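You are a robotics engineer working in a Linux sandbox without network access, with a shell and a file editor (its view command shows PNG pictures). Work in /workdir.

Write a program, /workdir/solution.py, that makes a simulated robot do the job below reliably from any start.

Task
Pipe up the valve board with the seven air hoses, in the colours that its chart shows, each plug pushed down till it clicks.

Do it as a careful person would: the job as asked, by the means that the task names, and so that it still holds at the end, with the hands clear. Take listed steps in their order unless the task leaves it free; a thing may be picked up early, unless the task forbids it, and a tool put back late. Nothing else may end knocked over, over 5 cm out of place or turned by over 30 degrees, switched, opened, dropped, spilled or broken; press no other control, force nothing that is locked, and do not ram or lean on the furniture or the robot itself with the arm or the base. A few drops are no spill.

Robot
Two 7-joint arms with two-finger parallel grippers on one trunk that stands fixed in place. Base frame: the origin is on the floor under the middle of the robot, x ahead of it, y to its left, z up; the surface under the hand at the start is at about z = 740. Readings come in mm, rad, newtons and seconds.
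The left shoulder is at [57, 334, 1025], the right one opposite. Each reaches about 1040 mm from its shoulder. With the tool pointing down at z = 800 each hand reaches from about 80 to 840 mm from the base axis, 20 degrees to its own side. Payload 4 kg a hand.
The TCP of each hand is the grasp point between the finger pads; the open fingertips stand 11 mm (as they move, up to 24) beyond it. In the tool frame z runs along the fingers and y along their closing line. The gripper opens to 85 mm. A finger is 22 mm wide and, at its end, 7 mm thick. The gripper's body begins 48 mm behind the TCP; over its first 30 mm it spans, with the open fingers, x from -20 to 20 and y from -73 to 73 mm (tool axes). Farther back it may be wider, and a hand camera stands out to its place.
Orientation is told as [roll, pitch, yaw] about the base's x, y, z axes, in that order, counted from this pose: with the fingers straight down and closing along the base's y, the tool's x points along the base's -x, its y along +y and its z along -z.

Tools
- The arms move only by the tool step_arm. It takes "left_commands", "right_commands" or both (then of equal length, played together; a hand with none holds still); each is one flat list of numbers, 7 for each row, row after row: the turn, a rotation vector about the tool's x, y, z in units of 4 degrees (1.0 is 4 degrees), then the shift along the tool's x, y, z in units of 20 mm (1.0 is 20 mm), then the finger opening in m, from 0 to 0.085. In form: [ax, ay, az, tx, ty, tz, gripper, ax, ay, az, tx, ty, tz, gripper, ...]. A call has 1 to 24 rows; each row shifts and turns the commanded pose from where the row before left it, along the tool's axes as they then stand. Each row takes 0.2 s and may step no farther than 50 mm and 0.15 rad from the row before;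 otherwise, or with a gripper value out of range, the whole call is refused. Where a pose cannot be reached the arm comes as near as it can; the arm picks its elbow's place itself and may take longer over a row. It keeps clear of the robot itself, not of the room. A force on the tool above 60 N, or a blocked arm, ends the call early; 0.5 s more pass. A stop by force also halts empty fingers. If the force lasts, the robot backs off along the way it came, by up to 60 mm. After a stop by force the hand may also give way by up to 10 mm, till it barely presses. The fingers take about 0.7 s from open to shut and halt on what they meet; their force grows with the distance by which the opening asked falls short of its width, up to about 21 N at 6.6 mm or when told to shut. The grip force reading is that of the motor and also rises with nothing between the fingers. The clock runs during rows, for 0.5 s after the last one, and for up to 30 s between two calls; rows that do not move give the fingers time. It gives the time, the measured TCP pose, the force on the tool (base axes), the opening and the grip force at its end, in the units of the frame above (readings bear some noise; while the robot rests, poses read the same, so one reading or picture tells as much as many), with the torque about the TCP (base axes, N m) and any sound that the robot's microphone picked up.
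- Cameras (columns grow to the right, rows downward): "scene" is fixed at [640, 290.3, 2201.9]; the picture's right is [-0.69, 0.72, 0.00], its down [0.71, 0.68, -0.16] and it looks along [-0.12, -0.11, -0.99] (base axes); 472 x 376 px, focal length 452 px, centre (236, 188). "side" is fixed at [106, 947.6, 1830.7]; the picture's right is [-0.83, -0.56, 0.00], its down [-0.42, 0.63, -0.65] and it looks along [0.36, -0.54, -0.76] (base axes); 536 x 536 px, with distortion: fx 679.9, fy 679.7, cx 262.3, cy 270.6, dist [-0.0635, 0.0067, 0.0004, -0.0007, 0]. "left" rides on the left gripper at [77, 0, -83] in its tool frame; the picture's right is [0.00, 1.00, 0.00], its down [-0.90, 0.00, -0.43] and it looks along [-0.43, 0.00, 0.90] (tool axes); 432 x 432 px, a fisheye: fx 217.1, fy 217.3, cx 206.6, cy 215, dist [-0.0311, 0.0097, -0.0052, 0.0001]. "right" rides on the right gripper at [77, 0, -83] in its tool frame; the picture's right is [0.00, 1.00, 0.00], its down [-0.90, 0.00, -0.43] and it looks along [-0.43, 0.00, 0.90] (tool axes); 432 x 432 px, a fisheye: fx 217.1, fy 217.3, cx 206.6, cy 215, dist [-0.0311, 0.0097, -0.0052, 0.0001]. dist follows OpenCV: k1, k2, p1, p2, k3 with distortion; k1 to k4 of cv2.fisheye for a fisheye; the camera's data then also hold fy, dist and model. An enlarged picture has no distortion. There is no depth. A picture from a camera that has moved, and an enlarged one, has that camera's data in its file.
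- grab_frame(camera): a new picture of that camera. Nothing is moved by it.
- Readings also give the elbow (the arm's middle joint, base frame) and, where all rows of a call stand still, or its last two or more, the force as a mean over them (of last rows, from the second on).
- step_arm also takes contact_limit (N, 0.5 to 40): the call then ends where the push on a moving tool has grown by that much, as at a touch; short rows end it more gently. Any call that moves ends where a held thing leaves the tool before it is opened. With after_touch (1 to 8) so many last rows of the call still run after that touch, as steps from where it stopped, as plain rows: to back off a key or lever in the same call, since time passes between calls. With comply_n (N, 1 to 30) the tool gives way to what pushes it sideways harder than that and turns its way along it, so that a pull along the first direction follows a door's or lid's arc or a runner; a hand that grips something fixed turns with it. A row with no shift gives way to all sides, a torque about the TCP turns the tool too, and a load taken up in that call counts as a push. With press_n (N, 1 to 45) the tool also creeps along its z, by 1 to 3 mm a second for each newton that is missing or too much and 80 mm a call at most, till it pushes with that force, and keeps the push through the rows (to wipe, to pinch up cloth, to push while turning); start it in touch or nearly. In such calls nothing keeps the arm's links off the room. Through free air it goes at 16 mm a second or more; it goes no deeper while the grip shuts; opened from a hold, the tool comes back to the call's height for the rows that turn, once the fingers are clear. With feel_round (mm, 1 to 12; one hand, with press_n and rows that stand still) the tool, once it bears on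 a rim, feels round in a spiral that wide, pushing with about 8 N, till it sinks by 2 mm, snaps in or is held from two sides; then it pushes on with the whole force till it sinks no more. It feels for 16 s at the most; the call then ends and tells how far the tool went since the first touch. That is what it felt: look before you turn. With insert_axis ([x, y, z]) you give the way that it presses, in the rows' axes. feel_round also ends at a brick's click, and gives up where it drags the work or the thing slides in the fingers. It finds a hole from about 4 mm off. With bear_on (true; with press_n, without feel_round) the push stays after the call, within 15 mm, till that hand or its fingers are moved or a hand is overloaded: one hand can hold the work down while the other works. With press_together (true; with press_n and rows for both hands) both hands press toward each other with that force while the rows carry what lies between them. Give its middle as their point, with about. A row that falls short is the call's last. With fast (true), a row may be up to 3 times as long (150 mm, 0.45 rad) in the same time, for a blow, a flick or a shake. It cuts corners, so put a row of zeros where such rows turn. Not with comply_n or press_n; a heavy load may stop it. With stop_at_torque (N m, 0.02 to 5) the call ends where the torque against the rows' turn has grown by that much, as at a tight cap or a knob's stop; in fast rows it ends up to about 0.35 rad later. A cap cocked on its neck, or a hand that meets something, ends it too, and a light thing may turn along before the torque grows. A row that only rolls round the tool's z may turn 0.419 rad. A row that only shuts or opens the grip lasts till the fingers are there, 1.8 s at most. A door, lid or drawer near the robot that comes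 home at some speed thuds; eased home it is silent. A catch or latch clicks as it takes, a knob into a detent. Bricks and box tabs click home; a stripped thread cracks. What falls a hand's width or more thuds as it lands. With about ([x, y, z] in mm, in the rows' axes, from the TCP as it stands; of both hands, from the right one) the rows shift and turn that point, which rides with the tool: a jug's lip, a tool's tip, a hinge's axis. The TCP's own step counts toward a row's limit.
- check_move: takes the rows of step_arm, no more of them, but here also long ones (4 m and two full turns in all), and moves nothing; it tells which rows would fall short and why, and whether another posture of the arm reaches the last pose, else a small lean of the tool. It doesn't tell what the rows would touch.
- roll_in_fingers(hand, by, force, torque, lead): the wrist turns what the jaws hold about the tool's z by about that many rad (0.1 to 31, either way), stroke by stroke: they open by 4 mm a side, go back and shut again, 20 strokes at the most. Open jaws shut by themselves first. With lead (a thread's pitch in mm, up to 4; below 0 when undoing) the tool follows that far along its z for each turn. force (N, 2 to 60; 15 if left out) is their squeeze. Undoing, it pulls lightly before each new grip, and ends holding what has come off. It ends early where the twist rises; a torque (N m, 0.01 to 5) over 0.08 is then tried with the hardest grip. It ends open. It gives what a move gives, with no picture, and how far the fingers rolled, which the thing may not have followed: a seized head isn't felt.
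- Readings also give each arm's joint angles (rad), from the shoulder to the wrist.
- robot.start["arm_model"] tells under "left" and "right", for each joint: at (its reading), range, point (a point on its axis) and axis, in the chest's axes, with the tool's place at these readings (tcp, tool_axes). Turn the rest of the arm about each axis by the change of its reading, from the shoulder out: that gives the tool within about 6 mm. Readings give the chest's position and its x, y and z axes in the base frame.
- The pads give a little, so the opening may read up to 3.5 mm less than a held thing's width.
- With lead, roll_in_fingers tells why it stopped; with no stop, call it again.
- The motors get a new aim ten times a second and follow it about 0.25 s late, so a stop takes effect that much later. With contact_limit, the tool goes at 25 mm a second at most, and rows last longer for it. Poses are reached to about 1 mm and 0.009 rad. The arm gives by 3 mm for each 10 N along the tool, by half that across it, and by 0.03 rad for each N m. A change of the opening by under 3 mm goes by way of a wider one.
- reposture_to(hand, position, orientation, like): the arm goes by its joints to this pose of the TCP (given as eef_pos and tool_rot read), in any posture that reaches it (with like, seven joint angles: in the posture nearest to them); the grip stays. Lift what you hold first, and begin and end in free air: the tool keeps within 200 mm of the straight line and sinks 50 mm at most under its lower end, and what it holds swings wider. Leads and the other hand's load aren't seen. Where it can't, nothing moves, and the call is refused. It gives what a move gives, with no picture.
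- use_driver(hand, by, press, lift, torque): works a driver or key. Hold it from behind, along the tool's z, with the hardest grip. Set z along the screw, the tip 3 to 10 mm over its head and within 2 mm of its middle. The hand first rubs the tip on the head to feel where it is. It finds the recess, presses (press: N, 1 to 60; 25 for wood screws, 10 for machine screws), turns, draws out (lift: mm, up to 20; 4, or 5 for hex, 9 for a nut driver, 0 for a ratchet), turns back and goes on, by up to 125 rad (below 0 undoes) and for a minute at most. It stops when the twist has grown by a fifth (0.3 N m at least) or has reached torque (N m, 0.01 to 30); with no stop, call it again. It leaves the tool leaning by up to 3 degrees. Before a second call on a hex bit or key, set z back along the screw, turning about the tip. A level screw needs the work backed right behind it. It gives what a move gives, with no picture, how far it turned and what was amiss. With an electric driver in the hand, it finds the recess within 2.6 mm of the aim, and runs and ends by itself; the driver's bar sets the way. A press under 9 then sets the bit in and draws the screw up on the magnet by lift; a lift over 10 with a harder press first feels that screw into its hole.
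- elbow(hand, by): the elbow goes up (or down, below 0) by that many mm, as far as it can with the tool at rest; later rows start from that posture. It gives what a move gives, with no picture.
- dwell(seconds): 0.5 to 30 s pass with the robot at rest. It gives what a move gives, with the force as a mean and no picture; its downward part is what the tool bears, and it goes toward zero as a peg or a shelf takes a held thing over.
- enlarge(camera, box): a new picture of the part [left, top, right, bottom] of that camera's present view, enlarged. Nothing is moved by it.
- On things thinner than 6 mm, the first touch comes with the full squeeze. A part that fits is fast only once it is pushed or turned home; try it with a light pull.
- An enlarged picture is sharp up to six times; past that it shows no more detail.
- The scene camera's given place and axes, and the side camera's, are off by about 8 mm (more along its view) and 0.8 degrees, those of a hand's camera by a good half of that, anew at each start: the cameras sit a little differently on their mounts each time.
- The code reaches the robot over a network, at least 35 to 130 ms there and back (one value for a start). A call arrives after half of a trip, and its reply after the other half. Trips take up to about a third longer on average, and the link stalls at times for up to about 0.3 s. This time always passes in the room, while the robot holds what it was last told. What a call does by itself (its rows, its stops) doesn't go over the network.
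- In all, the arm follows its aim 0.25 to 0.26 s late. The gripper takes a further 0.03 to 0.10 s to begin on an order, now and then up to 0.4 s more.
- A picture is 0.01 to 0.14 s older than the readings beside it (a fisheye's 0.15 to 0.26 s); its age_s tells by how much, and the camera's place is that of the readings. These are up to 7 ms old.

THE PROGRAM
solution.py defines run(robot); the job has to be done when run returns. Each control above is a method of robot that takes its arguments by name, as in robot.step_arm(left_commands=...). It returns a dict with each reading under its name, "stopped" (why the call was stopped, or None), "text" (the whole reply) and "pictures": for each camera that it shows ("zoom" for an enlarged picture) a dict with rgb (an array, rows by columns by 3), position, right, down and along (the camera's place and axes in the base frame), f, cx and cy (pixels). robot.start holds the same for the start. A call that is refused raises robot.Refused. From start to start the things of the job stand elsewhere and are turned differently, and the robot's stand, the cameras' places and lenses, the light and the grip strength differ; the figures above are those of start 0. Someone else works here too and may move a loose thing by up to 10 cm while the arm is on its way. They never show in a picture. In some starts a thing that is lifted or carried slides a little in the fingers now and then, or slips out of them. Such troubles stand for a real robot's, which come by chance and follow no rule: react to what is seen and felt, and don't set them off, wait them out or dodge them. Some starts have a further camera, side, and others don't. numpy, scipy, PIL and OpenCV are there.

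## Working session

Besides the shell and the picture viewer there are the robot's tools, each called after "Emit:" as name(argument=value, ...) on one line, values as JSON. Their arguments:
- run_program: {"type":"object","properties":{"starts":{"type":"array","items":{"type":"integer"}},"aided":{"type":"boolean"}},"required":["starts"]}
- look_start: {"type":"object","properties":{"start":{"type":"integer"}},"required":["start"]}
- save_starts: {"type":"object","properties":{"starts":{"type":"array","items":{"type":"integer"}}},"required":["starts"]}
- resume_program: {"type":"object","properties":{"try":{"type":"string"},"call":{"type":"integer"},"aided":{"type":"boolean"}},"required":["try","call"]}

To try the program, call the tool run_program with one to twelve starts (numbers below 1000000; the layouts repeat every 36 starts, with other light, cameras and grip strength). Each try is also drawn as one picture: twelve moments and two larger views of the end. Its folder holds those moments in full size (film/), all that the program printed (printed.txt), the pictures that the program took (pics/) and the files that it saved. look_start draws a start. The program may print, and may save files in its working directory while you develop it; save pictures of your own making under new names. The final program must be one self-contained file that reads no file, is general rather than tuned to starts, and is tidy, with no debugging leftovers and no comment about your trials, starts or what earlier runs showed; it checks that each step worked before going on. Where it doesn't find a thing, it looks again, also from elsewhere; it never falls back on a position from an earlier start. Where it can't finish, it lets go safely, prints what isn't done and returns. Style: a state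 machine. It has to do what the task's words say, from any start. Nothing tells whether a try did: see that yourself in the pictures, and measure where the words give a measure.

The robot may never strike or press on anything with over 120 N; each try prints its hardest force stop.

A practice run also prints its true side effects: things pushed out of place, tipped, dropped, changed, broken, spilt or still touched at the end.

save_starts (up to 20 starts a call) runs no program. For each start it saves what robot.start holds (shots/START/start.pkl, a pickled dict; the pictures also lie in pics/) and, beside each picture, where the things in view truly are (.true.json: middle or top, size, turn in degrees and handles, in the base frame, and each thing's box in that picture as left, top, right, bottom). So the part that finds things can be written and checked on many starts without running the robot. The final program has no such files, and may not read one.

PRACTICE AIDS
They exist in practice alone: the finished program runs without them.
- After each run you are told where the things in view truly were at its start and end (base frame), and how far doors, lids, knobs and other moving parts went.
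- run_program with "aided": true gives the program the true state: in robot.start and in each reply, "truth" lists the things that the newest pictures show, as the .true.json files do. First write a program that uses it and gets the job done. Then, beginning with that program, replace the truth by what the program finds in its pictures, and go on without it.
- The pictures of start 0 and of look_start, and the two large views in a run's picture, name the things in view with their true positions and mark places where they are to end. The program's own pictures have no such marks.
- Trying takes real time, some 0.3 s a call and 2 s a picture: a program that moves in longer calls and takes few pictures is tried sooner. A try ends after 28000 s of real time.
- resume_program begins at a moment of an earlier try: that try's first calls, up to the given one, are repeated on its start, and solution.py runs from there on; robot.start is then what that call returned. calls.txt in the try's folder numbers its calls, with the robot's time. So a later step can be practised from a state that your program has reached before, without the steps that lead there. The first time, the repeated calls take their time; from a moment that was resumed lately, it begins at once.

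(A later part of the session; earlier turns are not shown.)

```bash
cd /workdir; python3 -c "
import cv2, numpy as np, json, pickle
ims=[]
for i in [9,19]+list(range(20,36)):
    im=cv2.imread(f'shots/{i}/pics/000_scene.png')
    im=cv2.resize(im,(472,376))
    cv2.putText(im,str(i),(5,25),0,1,(0,255,255),2)
    ims.append(im)
ims+= [ims[0]*0]*2
cv2.imwrite(f'v/scene2.png',np.vstack([np.hstack(ims[k*4:k*4+4]) for k in range(5)]))
import glob
for i in range(36):
    s=pickle.load(open(f'shots/{i}/start.pkl','rb'))
    th={}
    for f in glob.glob(f'shots/{i}/pics/*.true.json'):
        for t in json.load(open(f))['things']:
            th[(t['name'],tuple(t['centre']))]=t
    pl=np.array([t['centre'] for t in th.values() if 'plug' in t['name']])
    names=set(t['name'] for t in th.values())
    p=s['pictures']
    print(i,len(pl),'x',pl[:,0].min(),pl[:,0].max(),'y',pl[:,1].min(),pl[:,1].max(),'z',pl[:,2].min(),pl[:,2].max(),'L',s['left_eef_pos'],'R',s['right_eef_pos'],list(p), round(p['left']['f']), [n for n in names if 'hose' not in n])
"
```

```text
0 10 x 413.0 800.0 y -143.0 389.0 z 746.0 746.0 L [464.9, 281.8, 1062.5] R [449.1, -98.6, 1070.7] ['scene', 'right', 'left', 'side'] 217 []
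1 10 x 493.0 805.0 y -161.0 371.0 z 746.0 746.0 L [458.8, 290.8, 1076.0] R [438.5, -138.1, 1052.8] ['scene', 'right', 'left', 'side'] 217 []
2 10 x 425.0 750.0 y -207.0 359.0 z 746.0 746.0 L [499.5, 214.4, 1062.3] R [518.5, -162.8, 1030.7] ['scene', 'right', 'left', 'side'] 217 []
3 10 x 403.0 714.0 y -363.0 180.0 z 746.0 746.0 L [532.6, 109.3, 999.7] R [474.5, -265.3, 1047.7] ['scene', 'right', 'left', 'side'] 217 []
4 10 x 339.0 695.0 y -308.0 258.0 z 746.0 746.0 L [431.3, 159.4, 1074.8] R [463.1, -285.0, 1091.4] ['scene', 'right', 'left', 'side'] 217 []
5 10 x 337.0 643.0 y -226.0 293.0 z 746.0 746.0 L [477.5, 259.6, 999.0] R [514.0, -176.1, 1001.6] ['scene', 'right', 'left', 'side'] 217 []
6 10 x 458.0 783.0 y -230.0 354.0 z 746.0 746.0 L [492.5, 229.8, 1039.6] R [443.9, -120.0, 1053.6] ['scene', 'right', 'left', 'side'] 217 []
7 10 x 333.0 645.0 y -199.0 349.0 z 746.0 746.0 L [458.6, 291.5, 1085.4] R [432.8, -154.5, 1060.5] ['scene', 'right', 'left', 'side'] 217 []
8 10 x 351.0 648.0 y -286.0 224.0 z 746.0 746.0 L [424.4, 177.2, 1096.8] R [471.1, -270.8, 1054.5] ['scene', 'right', 'left', 'side'] 217 []
9 10 x 368.0 671.0 y -206.0 385.0 z 746.0 746.0 L [455.8, 296.2, 1071.3] R [512.3, -181.6, 1031.9] ['scene', 'right', 'left', 'side'] 217 []
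10 10 x 371.0 767.0 y -328.0 245.0 z 746.0 746.0 L [500.3, 212.2, 1045.8] R [492.9, -228.7, 1001.2] ['scene', 'right', 'left', 'side'] 217 []
11 10 x 418.0 743.0 y -224.0 326.0 z 746.0 746.0 L [489.7, 235.4, 1015.8] R [515.7, -171.3, 1034.4] ['scene', 'right', 'left', 'side'] 217 []
12 10 x 385.0 696.0 y -383.0 169.0 z 746.0 746.0 L [441.0, 129.8, 1063.1] R [480.4, -254.3, 1007.8] ['scene', 'right', 'left', 'side'] 217 []
13 10 x 387.0 703.0 y -210.0 340.0 z 746.0 747.0 L [521.1, 250.1, 1030.7] R [439.6, -134.7, 1087.2] ['scene', 'right', 'left', 'side'] 217 []
14 10 x 404.0 706.0 y -221.0 362.0 z 746.0 747.0 L [468.2, 276.2, 1069.5] R [430.5, -161.6, 1074.3] ['scene', 'right', 'left', 'side'] 217 []
15 10 x 430.0 744.0 y -228.0 300.0 z 746.0 747.0 L [511.3, 184.0, 1043.3] R [438.9, -137.3, 1083.4] ['scene', 'right', 'left', 'side'] 217 []
16 10 x 413.0 701.0 y -371.0 217.0 z 746.0 746.0 L [452.1, 84.1, 1077.3] R [468.0, -276.3, 1039.3] ['scene', 'right', 'left', 'side'] 217 []
17 10 x 430.0 743.0 y -213.0 366.0 z 746.0 747.0 L [410.0, 208.2, 1104.4] R [439.8, -134.3, 1099.5] ['scene', 'right', 'left', 'side'] 217 []
18 10 x 451.0 735.0 y -192.0 328.0 z 746.0 747.0 L [462.7, 285.4, 1059.1] R [509.4, -189.3, 1045.7] ['scene', 'right', 'left', 'side'] 217 []
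19 10 x 342.0 698.0 y -261.0 290.0 z 746.0 746.0 L [498.7, 215.6, 1032.7] R [504.3, -202.1, 1008.5] ['scene', 'right', 'left', 'side'] 217 []
20 10 x 371.0 707.0 y -211.0 335.0 z 746.0 746.0 L [469.7, 273.4, 1048.3] R [450.3, -93.9, 1068.4] ['scene', 'right', 'left', 'side'] 217 []
21 10 x 381.0 727.0 y -352.0 197.0 z 746.0 747.0 L [536.2, 88.9, 1008.6] R [468.7, -275.2, 1065.6] ['scene', 'right', 'left', 'side'] 217 []
22 10 x 349.0 648.0 y -227.0 357.0 z 746.0 746.0 L [406.2, 215.3, 1096.9] R [450.6, -91.3, 1098.7] ['scene', 'right', 'left', 'side'] 217 []
23 10 x 362.0 637.0 y -309.0 253.0 z 746.0 746.0 L [519.3, 159.5, 1014.5] R [421.1, -185.1, 1100.9] ['scene', 'right', 'left', 'side'] 217 []
24 10 x 359.0 665.0 y -336.0 239.0 z 746.0 746.0 L [441.0, 130.3, 1050.2] R [472.8, -268.2, 1031.7] ['scene', 'right', 'left', 'side'] 217 []
25 10 x 342.0 655.0 y -345.0 201.0 z 746.0 746.0 L [454.0, 72.0, 1103.7] R [476.9, -260.5, 1052.3] ['scene', 'right', 'left', 'side'] 217 []
26 10 x 459.0 740.0 y -216.0 343.0 z 746.0 748.0 L [522.3, 322.0, 1062.2] R [516.3, -169.1, 1035.0] ['scene', 'right', 'left', 'side'] 217 []
27 10 x 363.0 663.0 y -323.0 262.0 z 746.0 746.0 L [524.2, 142.7, 1029.2] R [485.6, -244.2, 1061.9] ['scene', 'right', 'left', 'side'] 217 []
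28 10 x 366.0 697.0 y -223.0 293.0 z 746.0 747.0 L [501.9, 208.7, 1042.7] R [511.3, -184.1, 1032.3] ['scene', 'right', 'left', 'side'] 217 []
29 10 x 438.0 748.0 y -243.0 298.0 z 746.0 746.0 L [479.9, 255.0, 1060.1] R [514.5, -175.0, 1025.5] ['scene', 'right', 'left', 'side'] 217 []
30 10 x 433.0 811.0 y -199.0 328.0 z 746.0 746.0 L [493.6, 227.2, 1063.2] R [445.8, -112.4, 1041.5] ['scene', 'right', 'left', 'side'] 217 []
31 10 x 327.0 661.0 y -293.0 243.0 z 746.0 747.0 L [444.2, 118.4, 1072.0] R [489.0, -237.2, 1049.9] ['scene', 'right', 'left', 'side'] 217 []
32 10 x 325.0 654.0 y -275.0 285.0 z 746.0 746.0 L [407.2, 213.7, 1105.4] R [496.2, -222.1, 1025.5] ['scene', 'right', 'left', 'side'] 217 []
33 10 x 326.0 689.0 y -293.0 260.0 z 746.0 746.0 L [507.3, 195.1, 1011.1] R [460.2, -288.9, 1067.4] ['scene', 'right', 'left', 'side'] 217 []
34 10 x 374.0 666.0 y -287.0 264.0 z 746.0 746.0 L [426.2, 172.7, 1099.0] R [412.3, -203.4, 1103.1] ['scene', 'right', 'left', 'side'] 217 []
35 10 x 363.0 743.0 y -248.0 276.0 z 746.0 746.0 L [422.1, 182.1, 1077.8] R [498.0, -217.9, 1024.5] ['scene', 'right', 'left', 'side'] 217 []
```

View /workdir/v/scene2.png

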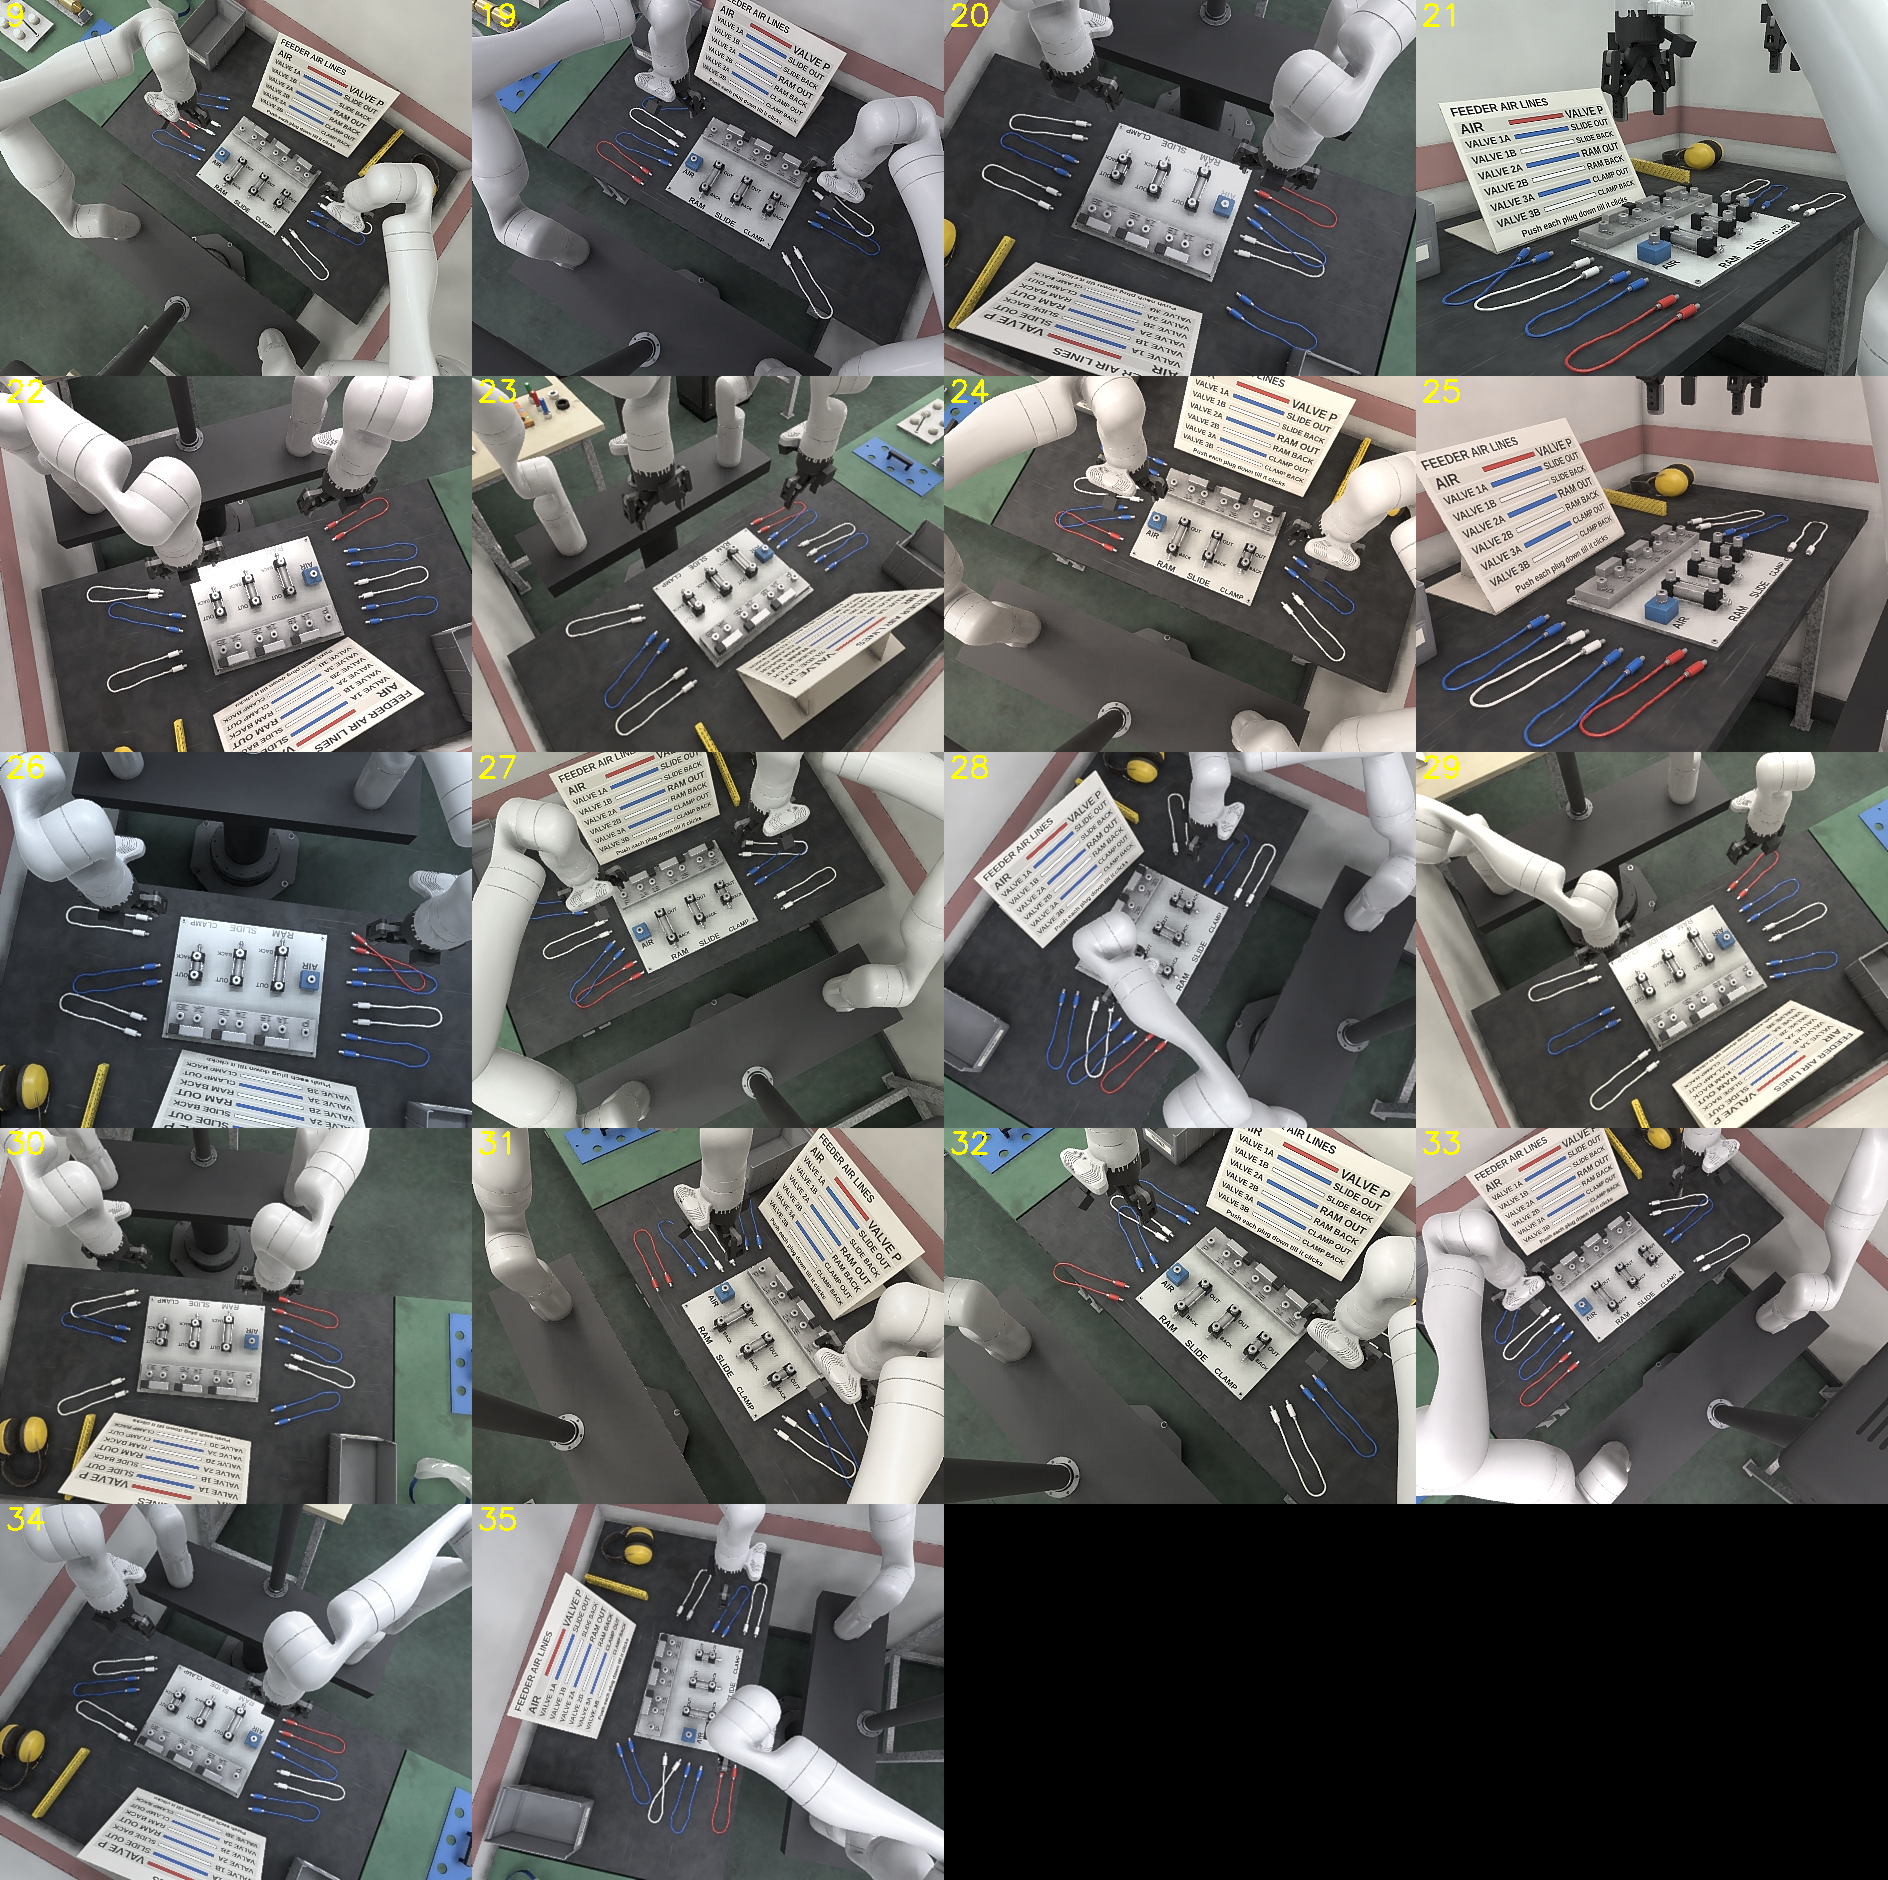

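```bash
mkdir -p /workdir/dev && cd /workdir/dev && cat > base.py <<'EOF'
import numpy as np, cv2, pickle, time
from scipy.spatial.transform import Rotation as Rot
R0 = np.diag([-1.0, 1.0, -1.0])
def rpy2R(r): return Rot.from_euler('xyz', r).as_matrix() @ R0
def R2rpy(R): return Rot.from_matrix(R @ R0.T).as_euler('xyz')
def rv(v): return Rot.from_rotvec(v).as_matrix()
def logR(R): return Rot.from_matrix(R).as_rotvec()
def unit(v):
    v=np.asarray(v,float); return v/np.linalg.norm(v)
D=np.pi/180
class Bot:
    def __init__(s, robot):
        s.r=robot; s.last=robot.start; s.log=[]
        s.grip={h:min(0.085,robot.start[h+'_opening']/1000) for h in ('left','right')}
    def pose(s,h): return np.array(s.last[h+'_eef_pos']), rpy2R(s.last[h+'_tool_rot'])
    def call(s,name,**k):
        t=time.time()
        r=getattr(s.r,name)(**k)
        if 'left_eef_pos' in r: s.last=r
        s.log.append((name,k,r))
        s.dt=time.time()-t
        return r
    def rows(s,h,way,step=45.,turn=0.14,grip=None,start=None):
        p,R=start or s.pose(h); out=[]
        g=s.grip[h] if grip is None else grip
        for P,Q in way:
            P=np.array(P,float)
            w=logR(R.T@Q); d=P-p
            n=max(1,int(np.ceil(max(np.linalg.norm(d)/step,np.linalg.norm(w)/turn))))
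            for i in range(n):
                out.append(list(w/n/(4*D))+list(R.T@d/n/20)+[g])
                R=R@rv(w/n)
            p=P
        return out
    def run(s,h,rows,**k):
        for i in range(0,len(rows),24):
            r=s.call('step_arm',**{h+'_commands':[float(x) for q in rows[i:i+24] for x in q]},**k)
            if r['stopped']: print('STOPPED',r['stopped']); break
        return r
    def move(s,h,p,R,step=45.,turn=0.14,grip=None,**k):
        if grip is not None: s.grip[h]=grip
        r=s.run(h,s.rows(h,[(p,R)],step,turn),**k)
        q,Q=s.pose(h)
        print('move',h,np.round(p,1),'err',np.round(q-p,1),np.round(logR(Q@R.T),3),'F',r[h+'_wrist_force'],'open',r[h+'_opening'],'clk',r['clock'],'rt %.1f'%s.dt)
        return r
    def setgrip(s,h,g,n=1):
        s.grip[h]=g
        r=s.run(h,[[0]*6+[g]]*n)
        print('grip',h,g,r[h+'_opening'],r[h+'_gripper_force'],r[h+'_wrist_force'])
        return r
    def save(s,name='log.pkl'):
        pickle.dump(s.log,open(name,'wb'))
EOF
cat > e1.py <<'EOF'
def run(robot):
    b=Bot(robot)
    r=b.move('right',[400,-350,1070],R0)
    print(r['text'], list(r.keys()), list(r.get('pictures',{}).keys()))
    r=b.move('left',[600,130,900],R0)
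    r=b.call('grab_frame',camera='left'); print(r['text'],list(r.keys()),b.dt)
    r=b.call('enlarge',camera='left',box=[56,20,356,320]); print(r['text'],{k:v for k,v in r['pictures']['zoom'].items() if k!='rgb'},r['pictures']['zoom']['rgb'].shape,b.dt)
    r=b.call('enlarge',camera='left',box=[156,80,256,180]); print(r['text'],{k:v for k,v in r['pictures']['zoom'].items() if k!='rgb'},r['pictures']['zoom']['rgb'].shape,b.dt)
    r=b.call('enlarge',camera='left',box=[0,0,432,432]); print(r['text'],{k:v for k,v in r['pictures']['zoom'].items() if k!='rgb'},r['pictures']['zoom']['rgb'].shape,b.dt)
    r=b.call('enlarge',camera='left',box=[300,80,420,140]); print(r['text'],{k:v for k,v in r['pictures']['zoom'].items() if k!='rgb'},r['pictures']['zoom']['rgb'].shape,b.dt)
    r=b.call('enlarge',camera='side',box=[160,160,390,350]); print(r['text'],{k:v for k,v in r['pictures']['zoom'].items() if k!='rgb'},r['pictures']['zoom']['rgb'].shape,b.dt)
    r=b.move('left',[480,385,820],R0)
    r=b.call('grab_frame',camera='left')
    r=b.call('enlarge',camera='left',box=[146,80,266,200])
    r=b.call('enlarge',camera='side',box=[200,200,400,400])
    b.setgrip('left',0.0)
    r=b.call('grab_frame',camera='left')
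    r=b.call('enlarge',camera='left',box=[136,220,276,360])
    b.save()
EOF
cat base.py e1.py > ../solution.py
```

```text
(no output)
```

Emit:
run_program(starts=[0], aided=true)

```text
start 0: the program ran to its end; ended at 10 s after 15 calls; force stops 0; side effects: none; picture: runs/003_start0/film.png
truly, at the start (base frame, mm): red air hose middle [450.0, 495.0, 743.0]; red hose plug middle [413.0, 388.0, 746.0], turned 170.0 degrees; red hose plug middle [452.0, 381.0, 746.0], turned -9.0 degrees; blue air hose middle [527.0, 491.0, 743.0]; blue hose plug middle [537.0, 378.0, 746.0], turned -165.0 degrees; blue hose plug middle [575.0, 389.0, 746.0], turned 16.0 degrees; blue air hose middle [585.0, -247.0, 743.0]; blue hose plug middle [593.0, -133.0, 746.0], turned 165.0 degrees; blue hose plug middle [632.0, -143.0, 746.0], turned -14.0 degrees; blue air hose middle [786.0, 474.0, 743.0]; blue hose plug middle [761.0, 363.0, 746.0], turned 177.0 degrees; blue hose plug middle [800.0, 361.0, 746.0], turned -2.0 degrees; white air hose middle [510.0, -247.0, 743.0]; white hose plug middle [486.0, -136.0, 746.0], turned -178.0 degrees; white hose plug middle [526.0, -134.0, 746.0], turned -178.0 degrees; white air hose middle [628.0, 518.0, 743.0]
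truly, at the end (base frame, mm): red air hose middle [450.0, 495.0, 743.0]; red hose plug middle [413.0, 388.0, 746.0], turned 170.0 degrees; red hose plug middle [452.0, 381.0, 746.0], turned -9.0 degrees; blue air hose middle [527.0, 491.0, 743.0]; blue hose plug middle [537.0, 378.0, 746.0], turned -165.0 degrees; blue hose plug middle [575.0, 389.0, 746.0], turned 16.0 degrees; blue air hose middle [585.0, -247.0, 743.0]; blue hose plug middle [593.0, -133.0, 746.0], turned 165.0 degrees; blue hose plug middle [632.0, -143.0, 746.0], turned -14.0 degrees; blue air hose middle [786.0, 474.0, 743.0]; blue hose plug middle [761.0, 363.0, 746.0], turned 177.0 degrees; blue hose plug middle [800.0, 361.0, 746.0], turned -2.0 degrees; white air hose middle [510.0, -247.0, 743.0]; white hose plug middle [486.0, -136.0, 746.0], turned -178.0 degrees; white hose plug middle [526.0, -134.0, 746.0], turned -178.0 degrees; white air hose middle [628.0, 518.0, 743.0]
ow a turn about the tool's z of: [6.109, 0.0]
chest position: [-0.2, -0.1, 1024.9]
chest axes: [[1.0, 0.0, 0.0], [0.0, 1.0, 0.0], [0.0, 0.0, 1.0]] ['stopped', 'text', 'clock', 'left_eef_pos', 'left_tool_rot', 'left_wrist_force', 'left_wrist_torque', 'left_opening', 'left_gripper_force', 'left_joint angles', 'left_elbow', 'right_eef_pos', 'right_tool_rot', 'right_wrist_force', 'right_wrist_torque', 'right_opening', 'right_gripper_force', 'right_joint angles', 'right_elbow', "right joints allow a turn about the tool's z of", 'chest position', 'chest axes', 'truth', 'pictures'] []
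move left [600 130 900] err [-1.3  0.1  1.3] [ 0.    -0.002  0.002] F [-1.0, -0.9, 0.1] open 85.2 clk 4.9 rt 1.2
taken ['stopped', 'text', 'taken', 'truth', 'pictures'] 1.048570156097412
0.46 times; it has an f, cx and cy of its own {'position': array([520.6, 131.3, 983.9]), 'right': array([-0.001 ,  1.    , -0.0015]), 'down': array([0.9023, 0.0016, 0.4311]), 'along': array([ 4.311e-01, -9.000e-04, -9.023e-01]), 'f': 100.7, 'cx': 215.8, 'cy': 215.8, 'age_s': 0.178} (432, 432, 3) 0.7923674583435059
3.42 times; it has an f, cx and cy of its own {'position': array([520.6, 131.3, 983.9]), 'right': array([-0.001 ,  1.    , -0.0015]), 'down': array([0.9023, 0.0016, 0.4311]), 'along': array([ 4.311e-01, -9.000e-04, -9.023e-01]), 'f': 741.8, 'cx': 218.4, 'cy': 552.5, 'age_s': 0.195} (432, 432, 3) 0.6778397560119629
0.46 times; it has an f, cx and cy of its own {'position': array([520.6, 131.3, 983.9]), 'right': array([-0.001 ,  1.    , -0.0015]), 'down': array([0.9023, 0.0015, 0.4311]), 'along': array([ 4.311e-01, -9.000e-04, -9.023e-01]), 'f': 100.7, 'cx': 215.8, 'cy': 215.8, 'age_s': 0.201} (432, 432, 3) 0.8865678310394287
1.13 times; it has an f, cx and cy of its own {'position': array([520.6, 131.2, 983.9]), 'right': array([-0.001 ,  1.    , -0.0015]), 'down': array([0.9023, 0.0015, 0.4311]), 'along': array([ 4.311e-01, -9.000e-04, -9.023e-01]), 'f': 246.2, 'cx': -96.0, 'cy': 527.6, 'age_s': 0.175} (432, 432, 3) 0.7306766510009766
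2.32 times; it has an f, cx and cy of its own {'position': array([ 106. ,  947.6, 1830.7]), 'right': array([-0.83  , -0.5577,  0.    ]), 'down': array([-0.4233,  0.6301, -0.651 ]), 'along': array([ 0.3631, -0.5404, -0.7591]), 'f': 1578.3, 'cx': 238.1, 'cy': 304.4, 'age_s': 0.082} (536, 536, 3) 0.9243505001068115
move left [480 385 820] err [2.9 3.9 0.1] [ 0.003  0.004 -0.002] F [0.4, -0.1, 0.2] open 85.2 clk 7.9 rt 2.2
grip left 0.0 0.0 16.8 [0.1, -0.2, -0.1]
```

```bash
cd /workdir; ls -R runs/003_start0 | head -70; head -40 runs/003_start0/printed.txt; cat runs/003_start0/calls.txt | cut -c1-200
```

```text
runs/003_start0:
calls.txt
film
film.png
log.pkl
pics
printed.txt
solution.py

runs/003_start0/film:
00_0s.png
01_0s.png
02_5s.png
03_5s.png
04_5s.png
05_5s.png
06_10s.png
07_10s.png
08_10s.png
09_10s.png
10_10s.png
11_10s.png

runs/003_start0/pics:
000_left.json
000_left.png
000_right.json
000_right.png
000_scene.json
000_scene.png
000_side.json
000_side.png
003_left.json
003_left.png
004_zoom.json
004_zoom.png
005_zoom.json
005_zoom.png
007_zoom.json
007_zoom.png
008_zoom.json
008_zoom.png
009_zoom.json
009_zoom.png
011_left.json
011_left.png
012_zoom.json
012_zoom.png
013_zoom.json
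013_zoom.png
016_left.json
016_left.png
017_zoom.json
017_zoom.png
move right [ 400 -350 1070] err [-1.5 -0.9 -0.4] [0.    0.    0.002] F [0.1, 0.0, -1.2] open 85.1 clk 2.4 rt 1.0
clock: 2.4
left_eef_pos: [464.9, 281.7, 1062.3]
left_tool_rot: [-0.002, -0.002, 0.002]
left_wrist_force: [-1.2, -0.5, 0.3]
left_wrist_torque: [0.0, 0.01, -0.01]
left_opening: 85.2
left_gripper_force: 0.1
left_joint angles: [-0.6, 0.412, -1.058, 1.506, 0.358, 1.431, 2.669]
left_elbow: [189.5, 427.4, 1411.7]
right_eef_pos: [398.5, -350.9, 1069.6]
right_tool_rot: [0.0, 0.0, 0.002]
right_wrist_force: [0.1, 0.0, -1.2]
right_wrist_torque: [-0.02, -0.02, -0.03]
right_opening: 85.1
right_gripper_force: 0.1
right_joint angles: [-0.904, 0.161, -0.967, 1.682, 0.134, 1.37, 3.06]
right_elbow: [91.2, -384.0, 1439.4]
right joints allow a turn about the tool's z of: [6.109, 0.0]
chest position: [-0.2, -0.1, 1024.9]
chest axes: [[1.0, 0.0, 0.0], [0.0, 1.0, 0.0], [0.0, 0.0, 1.0]] ['stopped', 'text', 'clock', 'left_eef_pos', 'left_tool_rot', 'left_wrist_force', 'left_wrist_torque', 'left_opening', 'left_gripper_force', 'left_joint angles', 'left_elbow', 'right_eef_pos', 'right_tool_rot', 'right_wrist_force', 'right_wrist_torque', 'right_opening', 'right_gripper_force', 'right_joint angles', 'right_elbow', "right joints allow a turn about the tool's z of", 'chest position', 'chest axes', 'truth', 'pictures'] []
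move left [600 130 900] err [-1.3  0.1  1.3] [ 0.    -0.002  0.002] F [-1.0, -0.9, 0.1] open 85.2 clk 4.9 rt 1.2
taken ['stopped', 'text', 'taken', 'truth', 'pictures'] 1.048570156097412
0.46 times; it has an f, cx and cy of its own {'position': array([520.6, 131.3, 983.9]), 'right': array([-0.001 ,  1.    , -0.0015]), 'down': array([0.9023, 0.0016, 0.4311]), 'along': array([ 4.311e-01, -9.000e-04, -9.023e-01]), 'f': 100.7, 'cx': 215.8, 'cy': 215.8, 'age_s': 0.178} (432, 432, 3) 0.7923674583435059
3.42 times; it has an f, cx and cy of its own {'position': array([520.6, 131.3, 983.9]), 'right': array([-0.001 ,  1.    , -0.0015]), 'down': array([0.9023, 0.0016, 0.4311]), 'along': array([ 4.311e-01, -9.000e-04, -9.023e-01]), 'f': 741.8, 'cx': 218.4, 'cy': 552.5, 'age_s': 0.195} (432, 432, 3) 0.6778397560119629
0.46 times; it has an f, cx and cy of its own {'position': array([520.6, 131.3, 983.9]), 'right': array([-0.001 ,  1.    , -0.0015]), 'down': array([0.9023, 0.0015, 0.4311]), 'along': array([ 4.311e-01, -9.000e-04, -9.023e-01]), 'f': 100.7, 'cx': 215.8, 'cy': 215.8, 'age_s': 0.201} (432, 432, 3) 0.8865678310394287
1.13 times; it has an f, cx and cy of its own {'position': array([520.6, 131.2, 983.9]), 'right': array([-0.001 ,  1.    , -0.0015]), 'down': array([0.9023, 0.0015, 0.4311]), 'along': array([ 4.311e-01, -9.000e-04, -9.023e-01]), 'f': 246.2, 'cx': -96.0, 'cy': 527.6, 'age_s': 0.175} (432, 432, 3) 0.7306766510009766
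2.32 times; it has an f, cx and cy of its own {'position': array([ 106. ,  947.6, 1830.7]), 'right': array([-0.83  , -0.5577,  0.    ]), 'down': array([-0.4233,  0.6301, -0.651 ]), 'along': array([ 0.3631, -0.5404, -0.7591]), 'f': 1578.3, 'cx': 238.1, 'cy': 304.4, 'age_s': 0.082} (536, 536, 3) 0.9243505001068115
move left [480 385 820] err [2.9 3.9 0.1] [ 0.003  0.004 -0.002] F [0.4, -0.1, 0.2] open 85.2 clk 7.9 rt 2.2
grip left 0.0 0.0 16.8 [0.1, -0.2, -0.1]
1 2.4 s step_arm
2 4.9 s step_arm
3 5.0 s grab_frame
4 5.0 s enlarge
5 5.0 s enlarge
6 5.1 s enlarge
7 5.1 s enlarge
8 5.2 s enlarge
9 7.9 s step_arm
10 7.9 s grab_frame
11 8.0 s enlarge
12 8.0 s enlarge
13 10.3 s step_arm
14 10.4 s grab_frame
15 10.4 s enlarge
```

```bash
cd /workdir; cat > dev/mosaic.py <<'EOF'
import sys, cv2, numpy as np, os
out=sys.argv[1]; ncol=int(sys.argv[2]); sz=int(sys.argv[3]); ims=[]
for f in sys.argv[4:]:
    im=cv2.imread(f); h,w=im.shape[:2]; s=sz/max(h,w)
    im=cv2.resize(im,None,fx=s,fy=s,interpolation=cv2.INTER_CUBIC if s>1 else cv2.INTER_AREA)
    c=np.zeros((sz,sz,3),np.uint8); c[:im.shape[0],:im.shape[1]]=im[:sz,:sz]
    cv2.putText(c,os.path.basename(f)[:-4],(4,16),0,0.55,(0,255,255),1,cv2.LINE_AA); ims.append(c)
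while len(ims)%ncol: ims.append(ims[0]*0)
cv2.imwrite(out,np.vstack([np.hstack(ims[i:i+ncol]) for i in range(0,len(ims),ncol)]))
EOF
P=runs/003_start0/pics; python3 dev/mosaic.py v/a.png 3 600 $P/003_left.png $P/005_zoom.png $P/009_zoom.png $P/011_left.png $P/012_zoom.png $P/013_zoom.png $P/016_left.png $P/017_zoom.png $P/008_zoom.png
```

```text
(no output)
```

View /workdir/v/a.png

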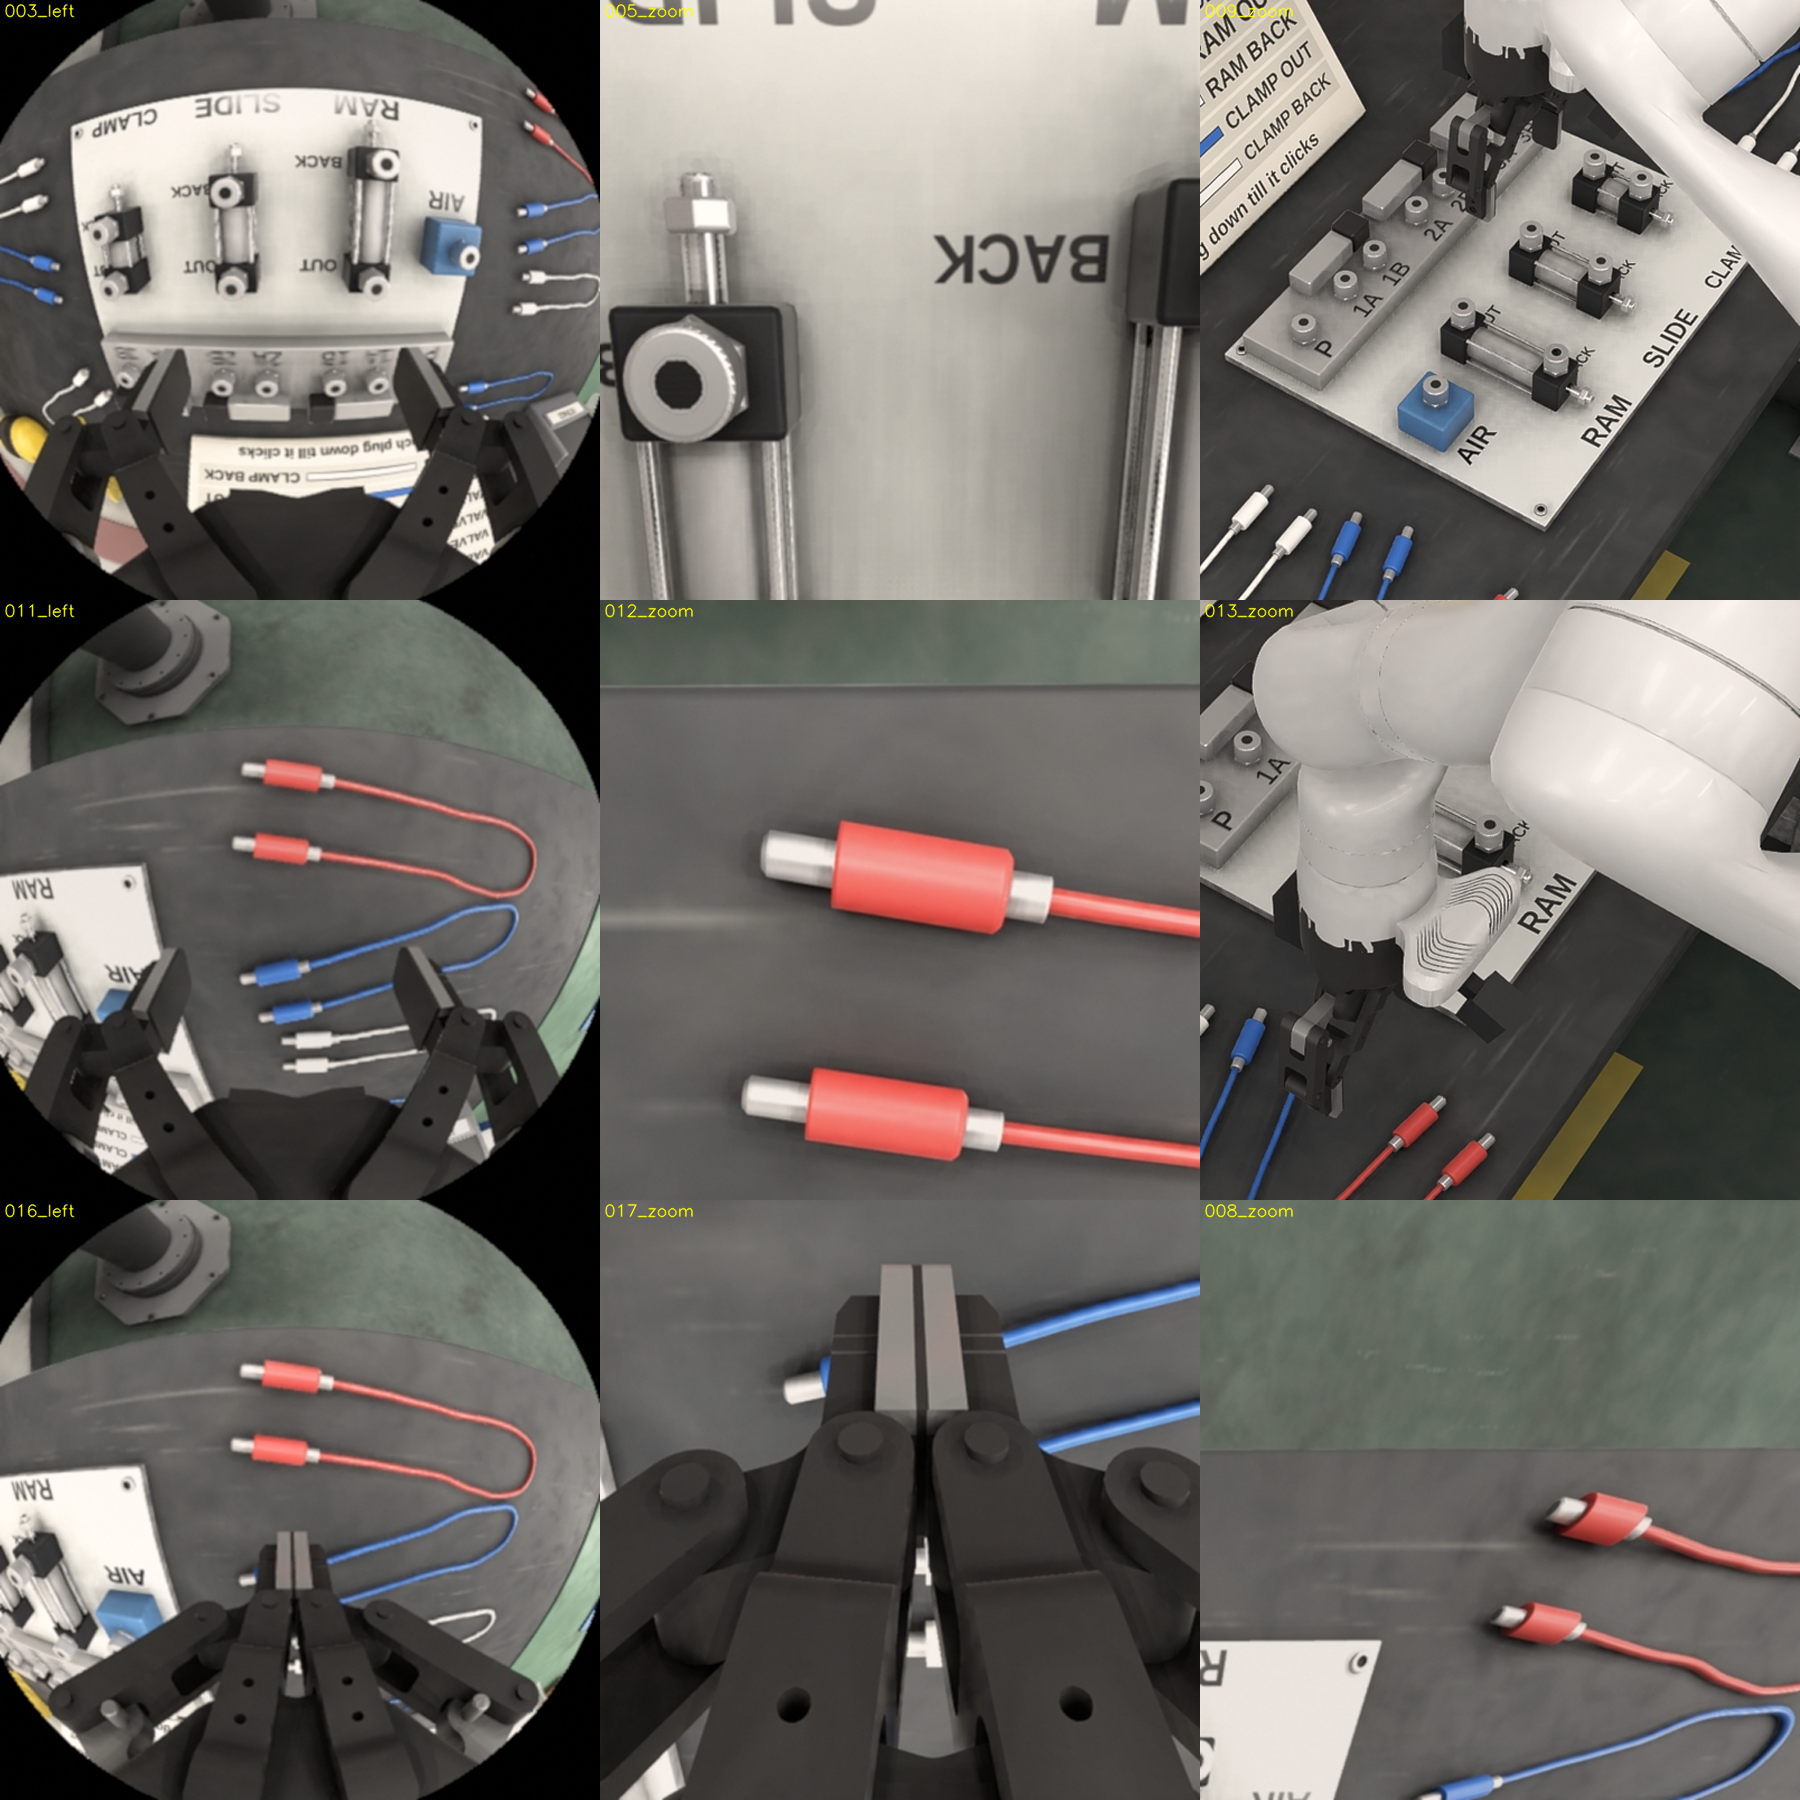

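```bash
cd /workdir/dev && cat >> base.py <<'EOF'
def tiltR(a,theta):
    a=unit([a[0],a[1],0]); up=np.array([0,0,1.])
    z=a*np.sin(theta)-up*np.cos(theta); x=a*np.cos(theta)+up*np.sin(theta)
    return np.column_stack([x,np.cross(z,x),z])
def proj(c,P):
    d=np.asarray(P,float)-c['position']
    x,y,z=d@c['right'],d@c['down'],d@c['along']
    if c.get('model')=='fisheye':
        r=np.hypot(x,y); t=np.arctan2(r,z); k=c['dist']
        td=t*(1+k[0]*t**2+k[1]*t**4+k[2]*t**6+k[3]*t**8)
        return np.stack([c['cx']+c['f']*td*x/r,c['cy']+c['fy']*td*y/r],-1)
    return np.stack([c['cx']+c['f']*x/z,c['cy']+c.get('fy',c['f'])*y/z],-1)
def zoomat(b,cam,P,half):
    c=b.r.start['pictures'][cam]
    if cam in ('left','right'):
        p,R=b.pose(cam); c=dict(c); c['position']=p+R@np.array([77,0,-83.]); c['right']=R[:,1]; c['down']=R@unit([-.9026,0,-.4305]); c['along']=R@unit([-.4305,0,.9026])
    u=proj(c,P); H,W=c['rgb'].shape[:2]
    u=np.clip(u,half,[W-half,H-half])
    return b.call('enlarge',camera=cam,box=[int(u[0]-half),int(u[1]-half),int(u[0]+half),int(u[1]+half)])
def show(r,col='red'):
    for t in r.get('truth',[]):
        if col in t['name']: print('   ',{k:v for k,v in t.items() if k not in('box','size')})
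EOF
cat > e2.py <<'EOF'
def run(robot):
    b=Bot(robot); h='left'
    R=tiltR([0,-1,0],0)
    b.move(h,[690,400,860],R,grip=0.013)
    for i in range(3):
        b.run(h,[[0]*6+[0.013]]); print('still',b.last['left_eef_pos'],b.last['left_tool_rot'])
    for i in range(3): b.move(h,[690,400,860],R)
    for g in (0.0,0.013,0.025,0.04):
        b.move(h,[690,400,775],R,grip=g); b.setgrip(h,g)
        r=b.run(h,[[0,0,0,0,0,0.05,g]]*20,contact_limit=2)
        print('touch',g,r['left_eef_pos'],r['left_wrist_force'],r['left_opening'],r['clock'])
    print(r['text'])
    b.move(h,[690,400,860],R,grip=0.025)
    a=np.array([-np.sin(9*D),-np.cos(9*D),0]); th=60*D
    R=tiltR(a,th)
    c=np.array([452,381,746.5])-a*2
    b.move(h,[452,400,860],R)
    b.move(h,c+[0,0,30]-R@[-11,0,23],R)
    b.move(h,c+[0,0,5]-R@[-11,0,23],R)
    zoomat(b,'left',c,50)
    down=R.T@[0,0,-1]/20
    r=b.run(h,[[0,0,0,*down,0.025]]*20,contact_limit=2)
    p,R=b.pose(h); print('touch',p,r['left_wrist_force'],p+R@[-11,0,23])
    b.move(h,p+[0,0,1.5],R)
    zoomat(b,'left',c,50)
    zoomat(b,'side',c,50)
    b.setgrip(h,0.0)
    zoomat(b,'left',c,50)
    p,R=b.pose(h)
    b.move(h,p+[0,0,80],R)
    show(zoomat(b,'left',c+[0,0,80],50))
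    zoomat(b,'side',c+[0,60,40],90)
    R2=tiltR(a,-30*D)
    b.move(h,[540,260,860],R2)
    p,R=b.pose(h)
    show(zoomat(b,'left',p+R@[0,0,25],50))
    show(zoomat(b,'side',c+[0,0,40],110))
    b.call('grab_frame',camera='left')
    b.move(h,[540,130,860],R2)
    show(zoomat(b,'side',c+[0,-100,40],110))
    b.move(h,[540,130,1000],R2)
    show(zoomat(b,'side',c+[0,-150,100],150))
    b.move(h,[540,130,1200],R2)
    show(zoomat(b,'side',[540,130,1000],200))
    b.save()
EOF
cat base.py e2.py > ../solution.py
```

```text
(no output)
```

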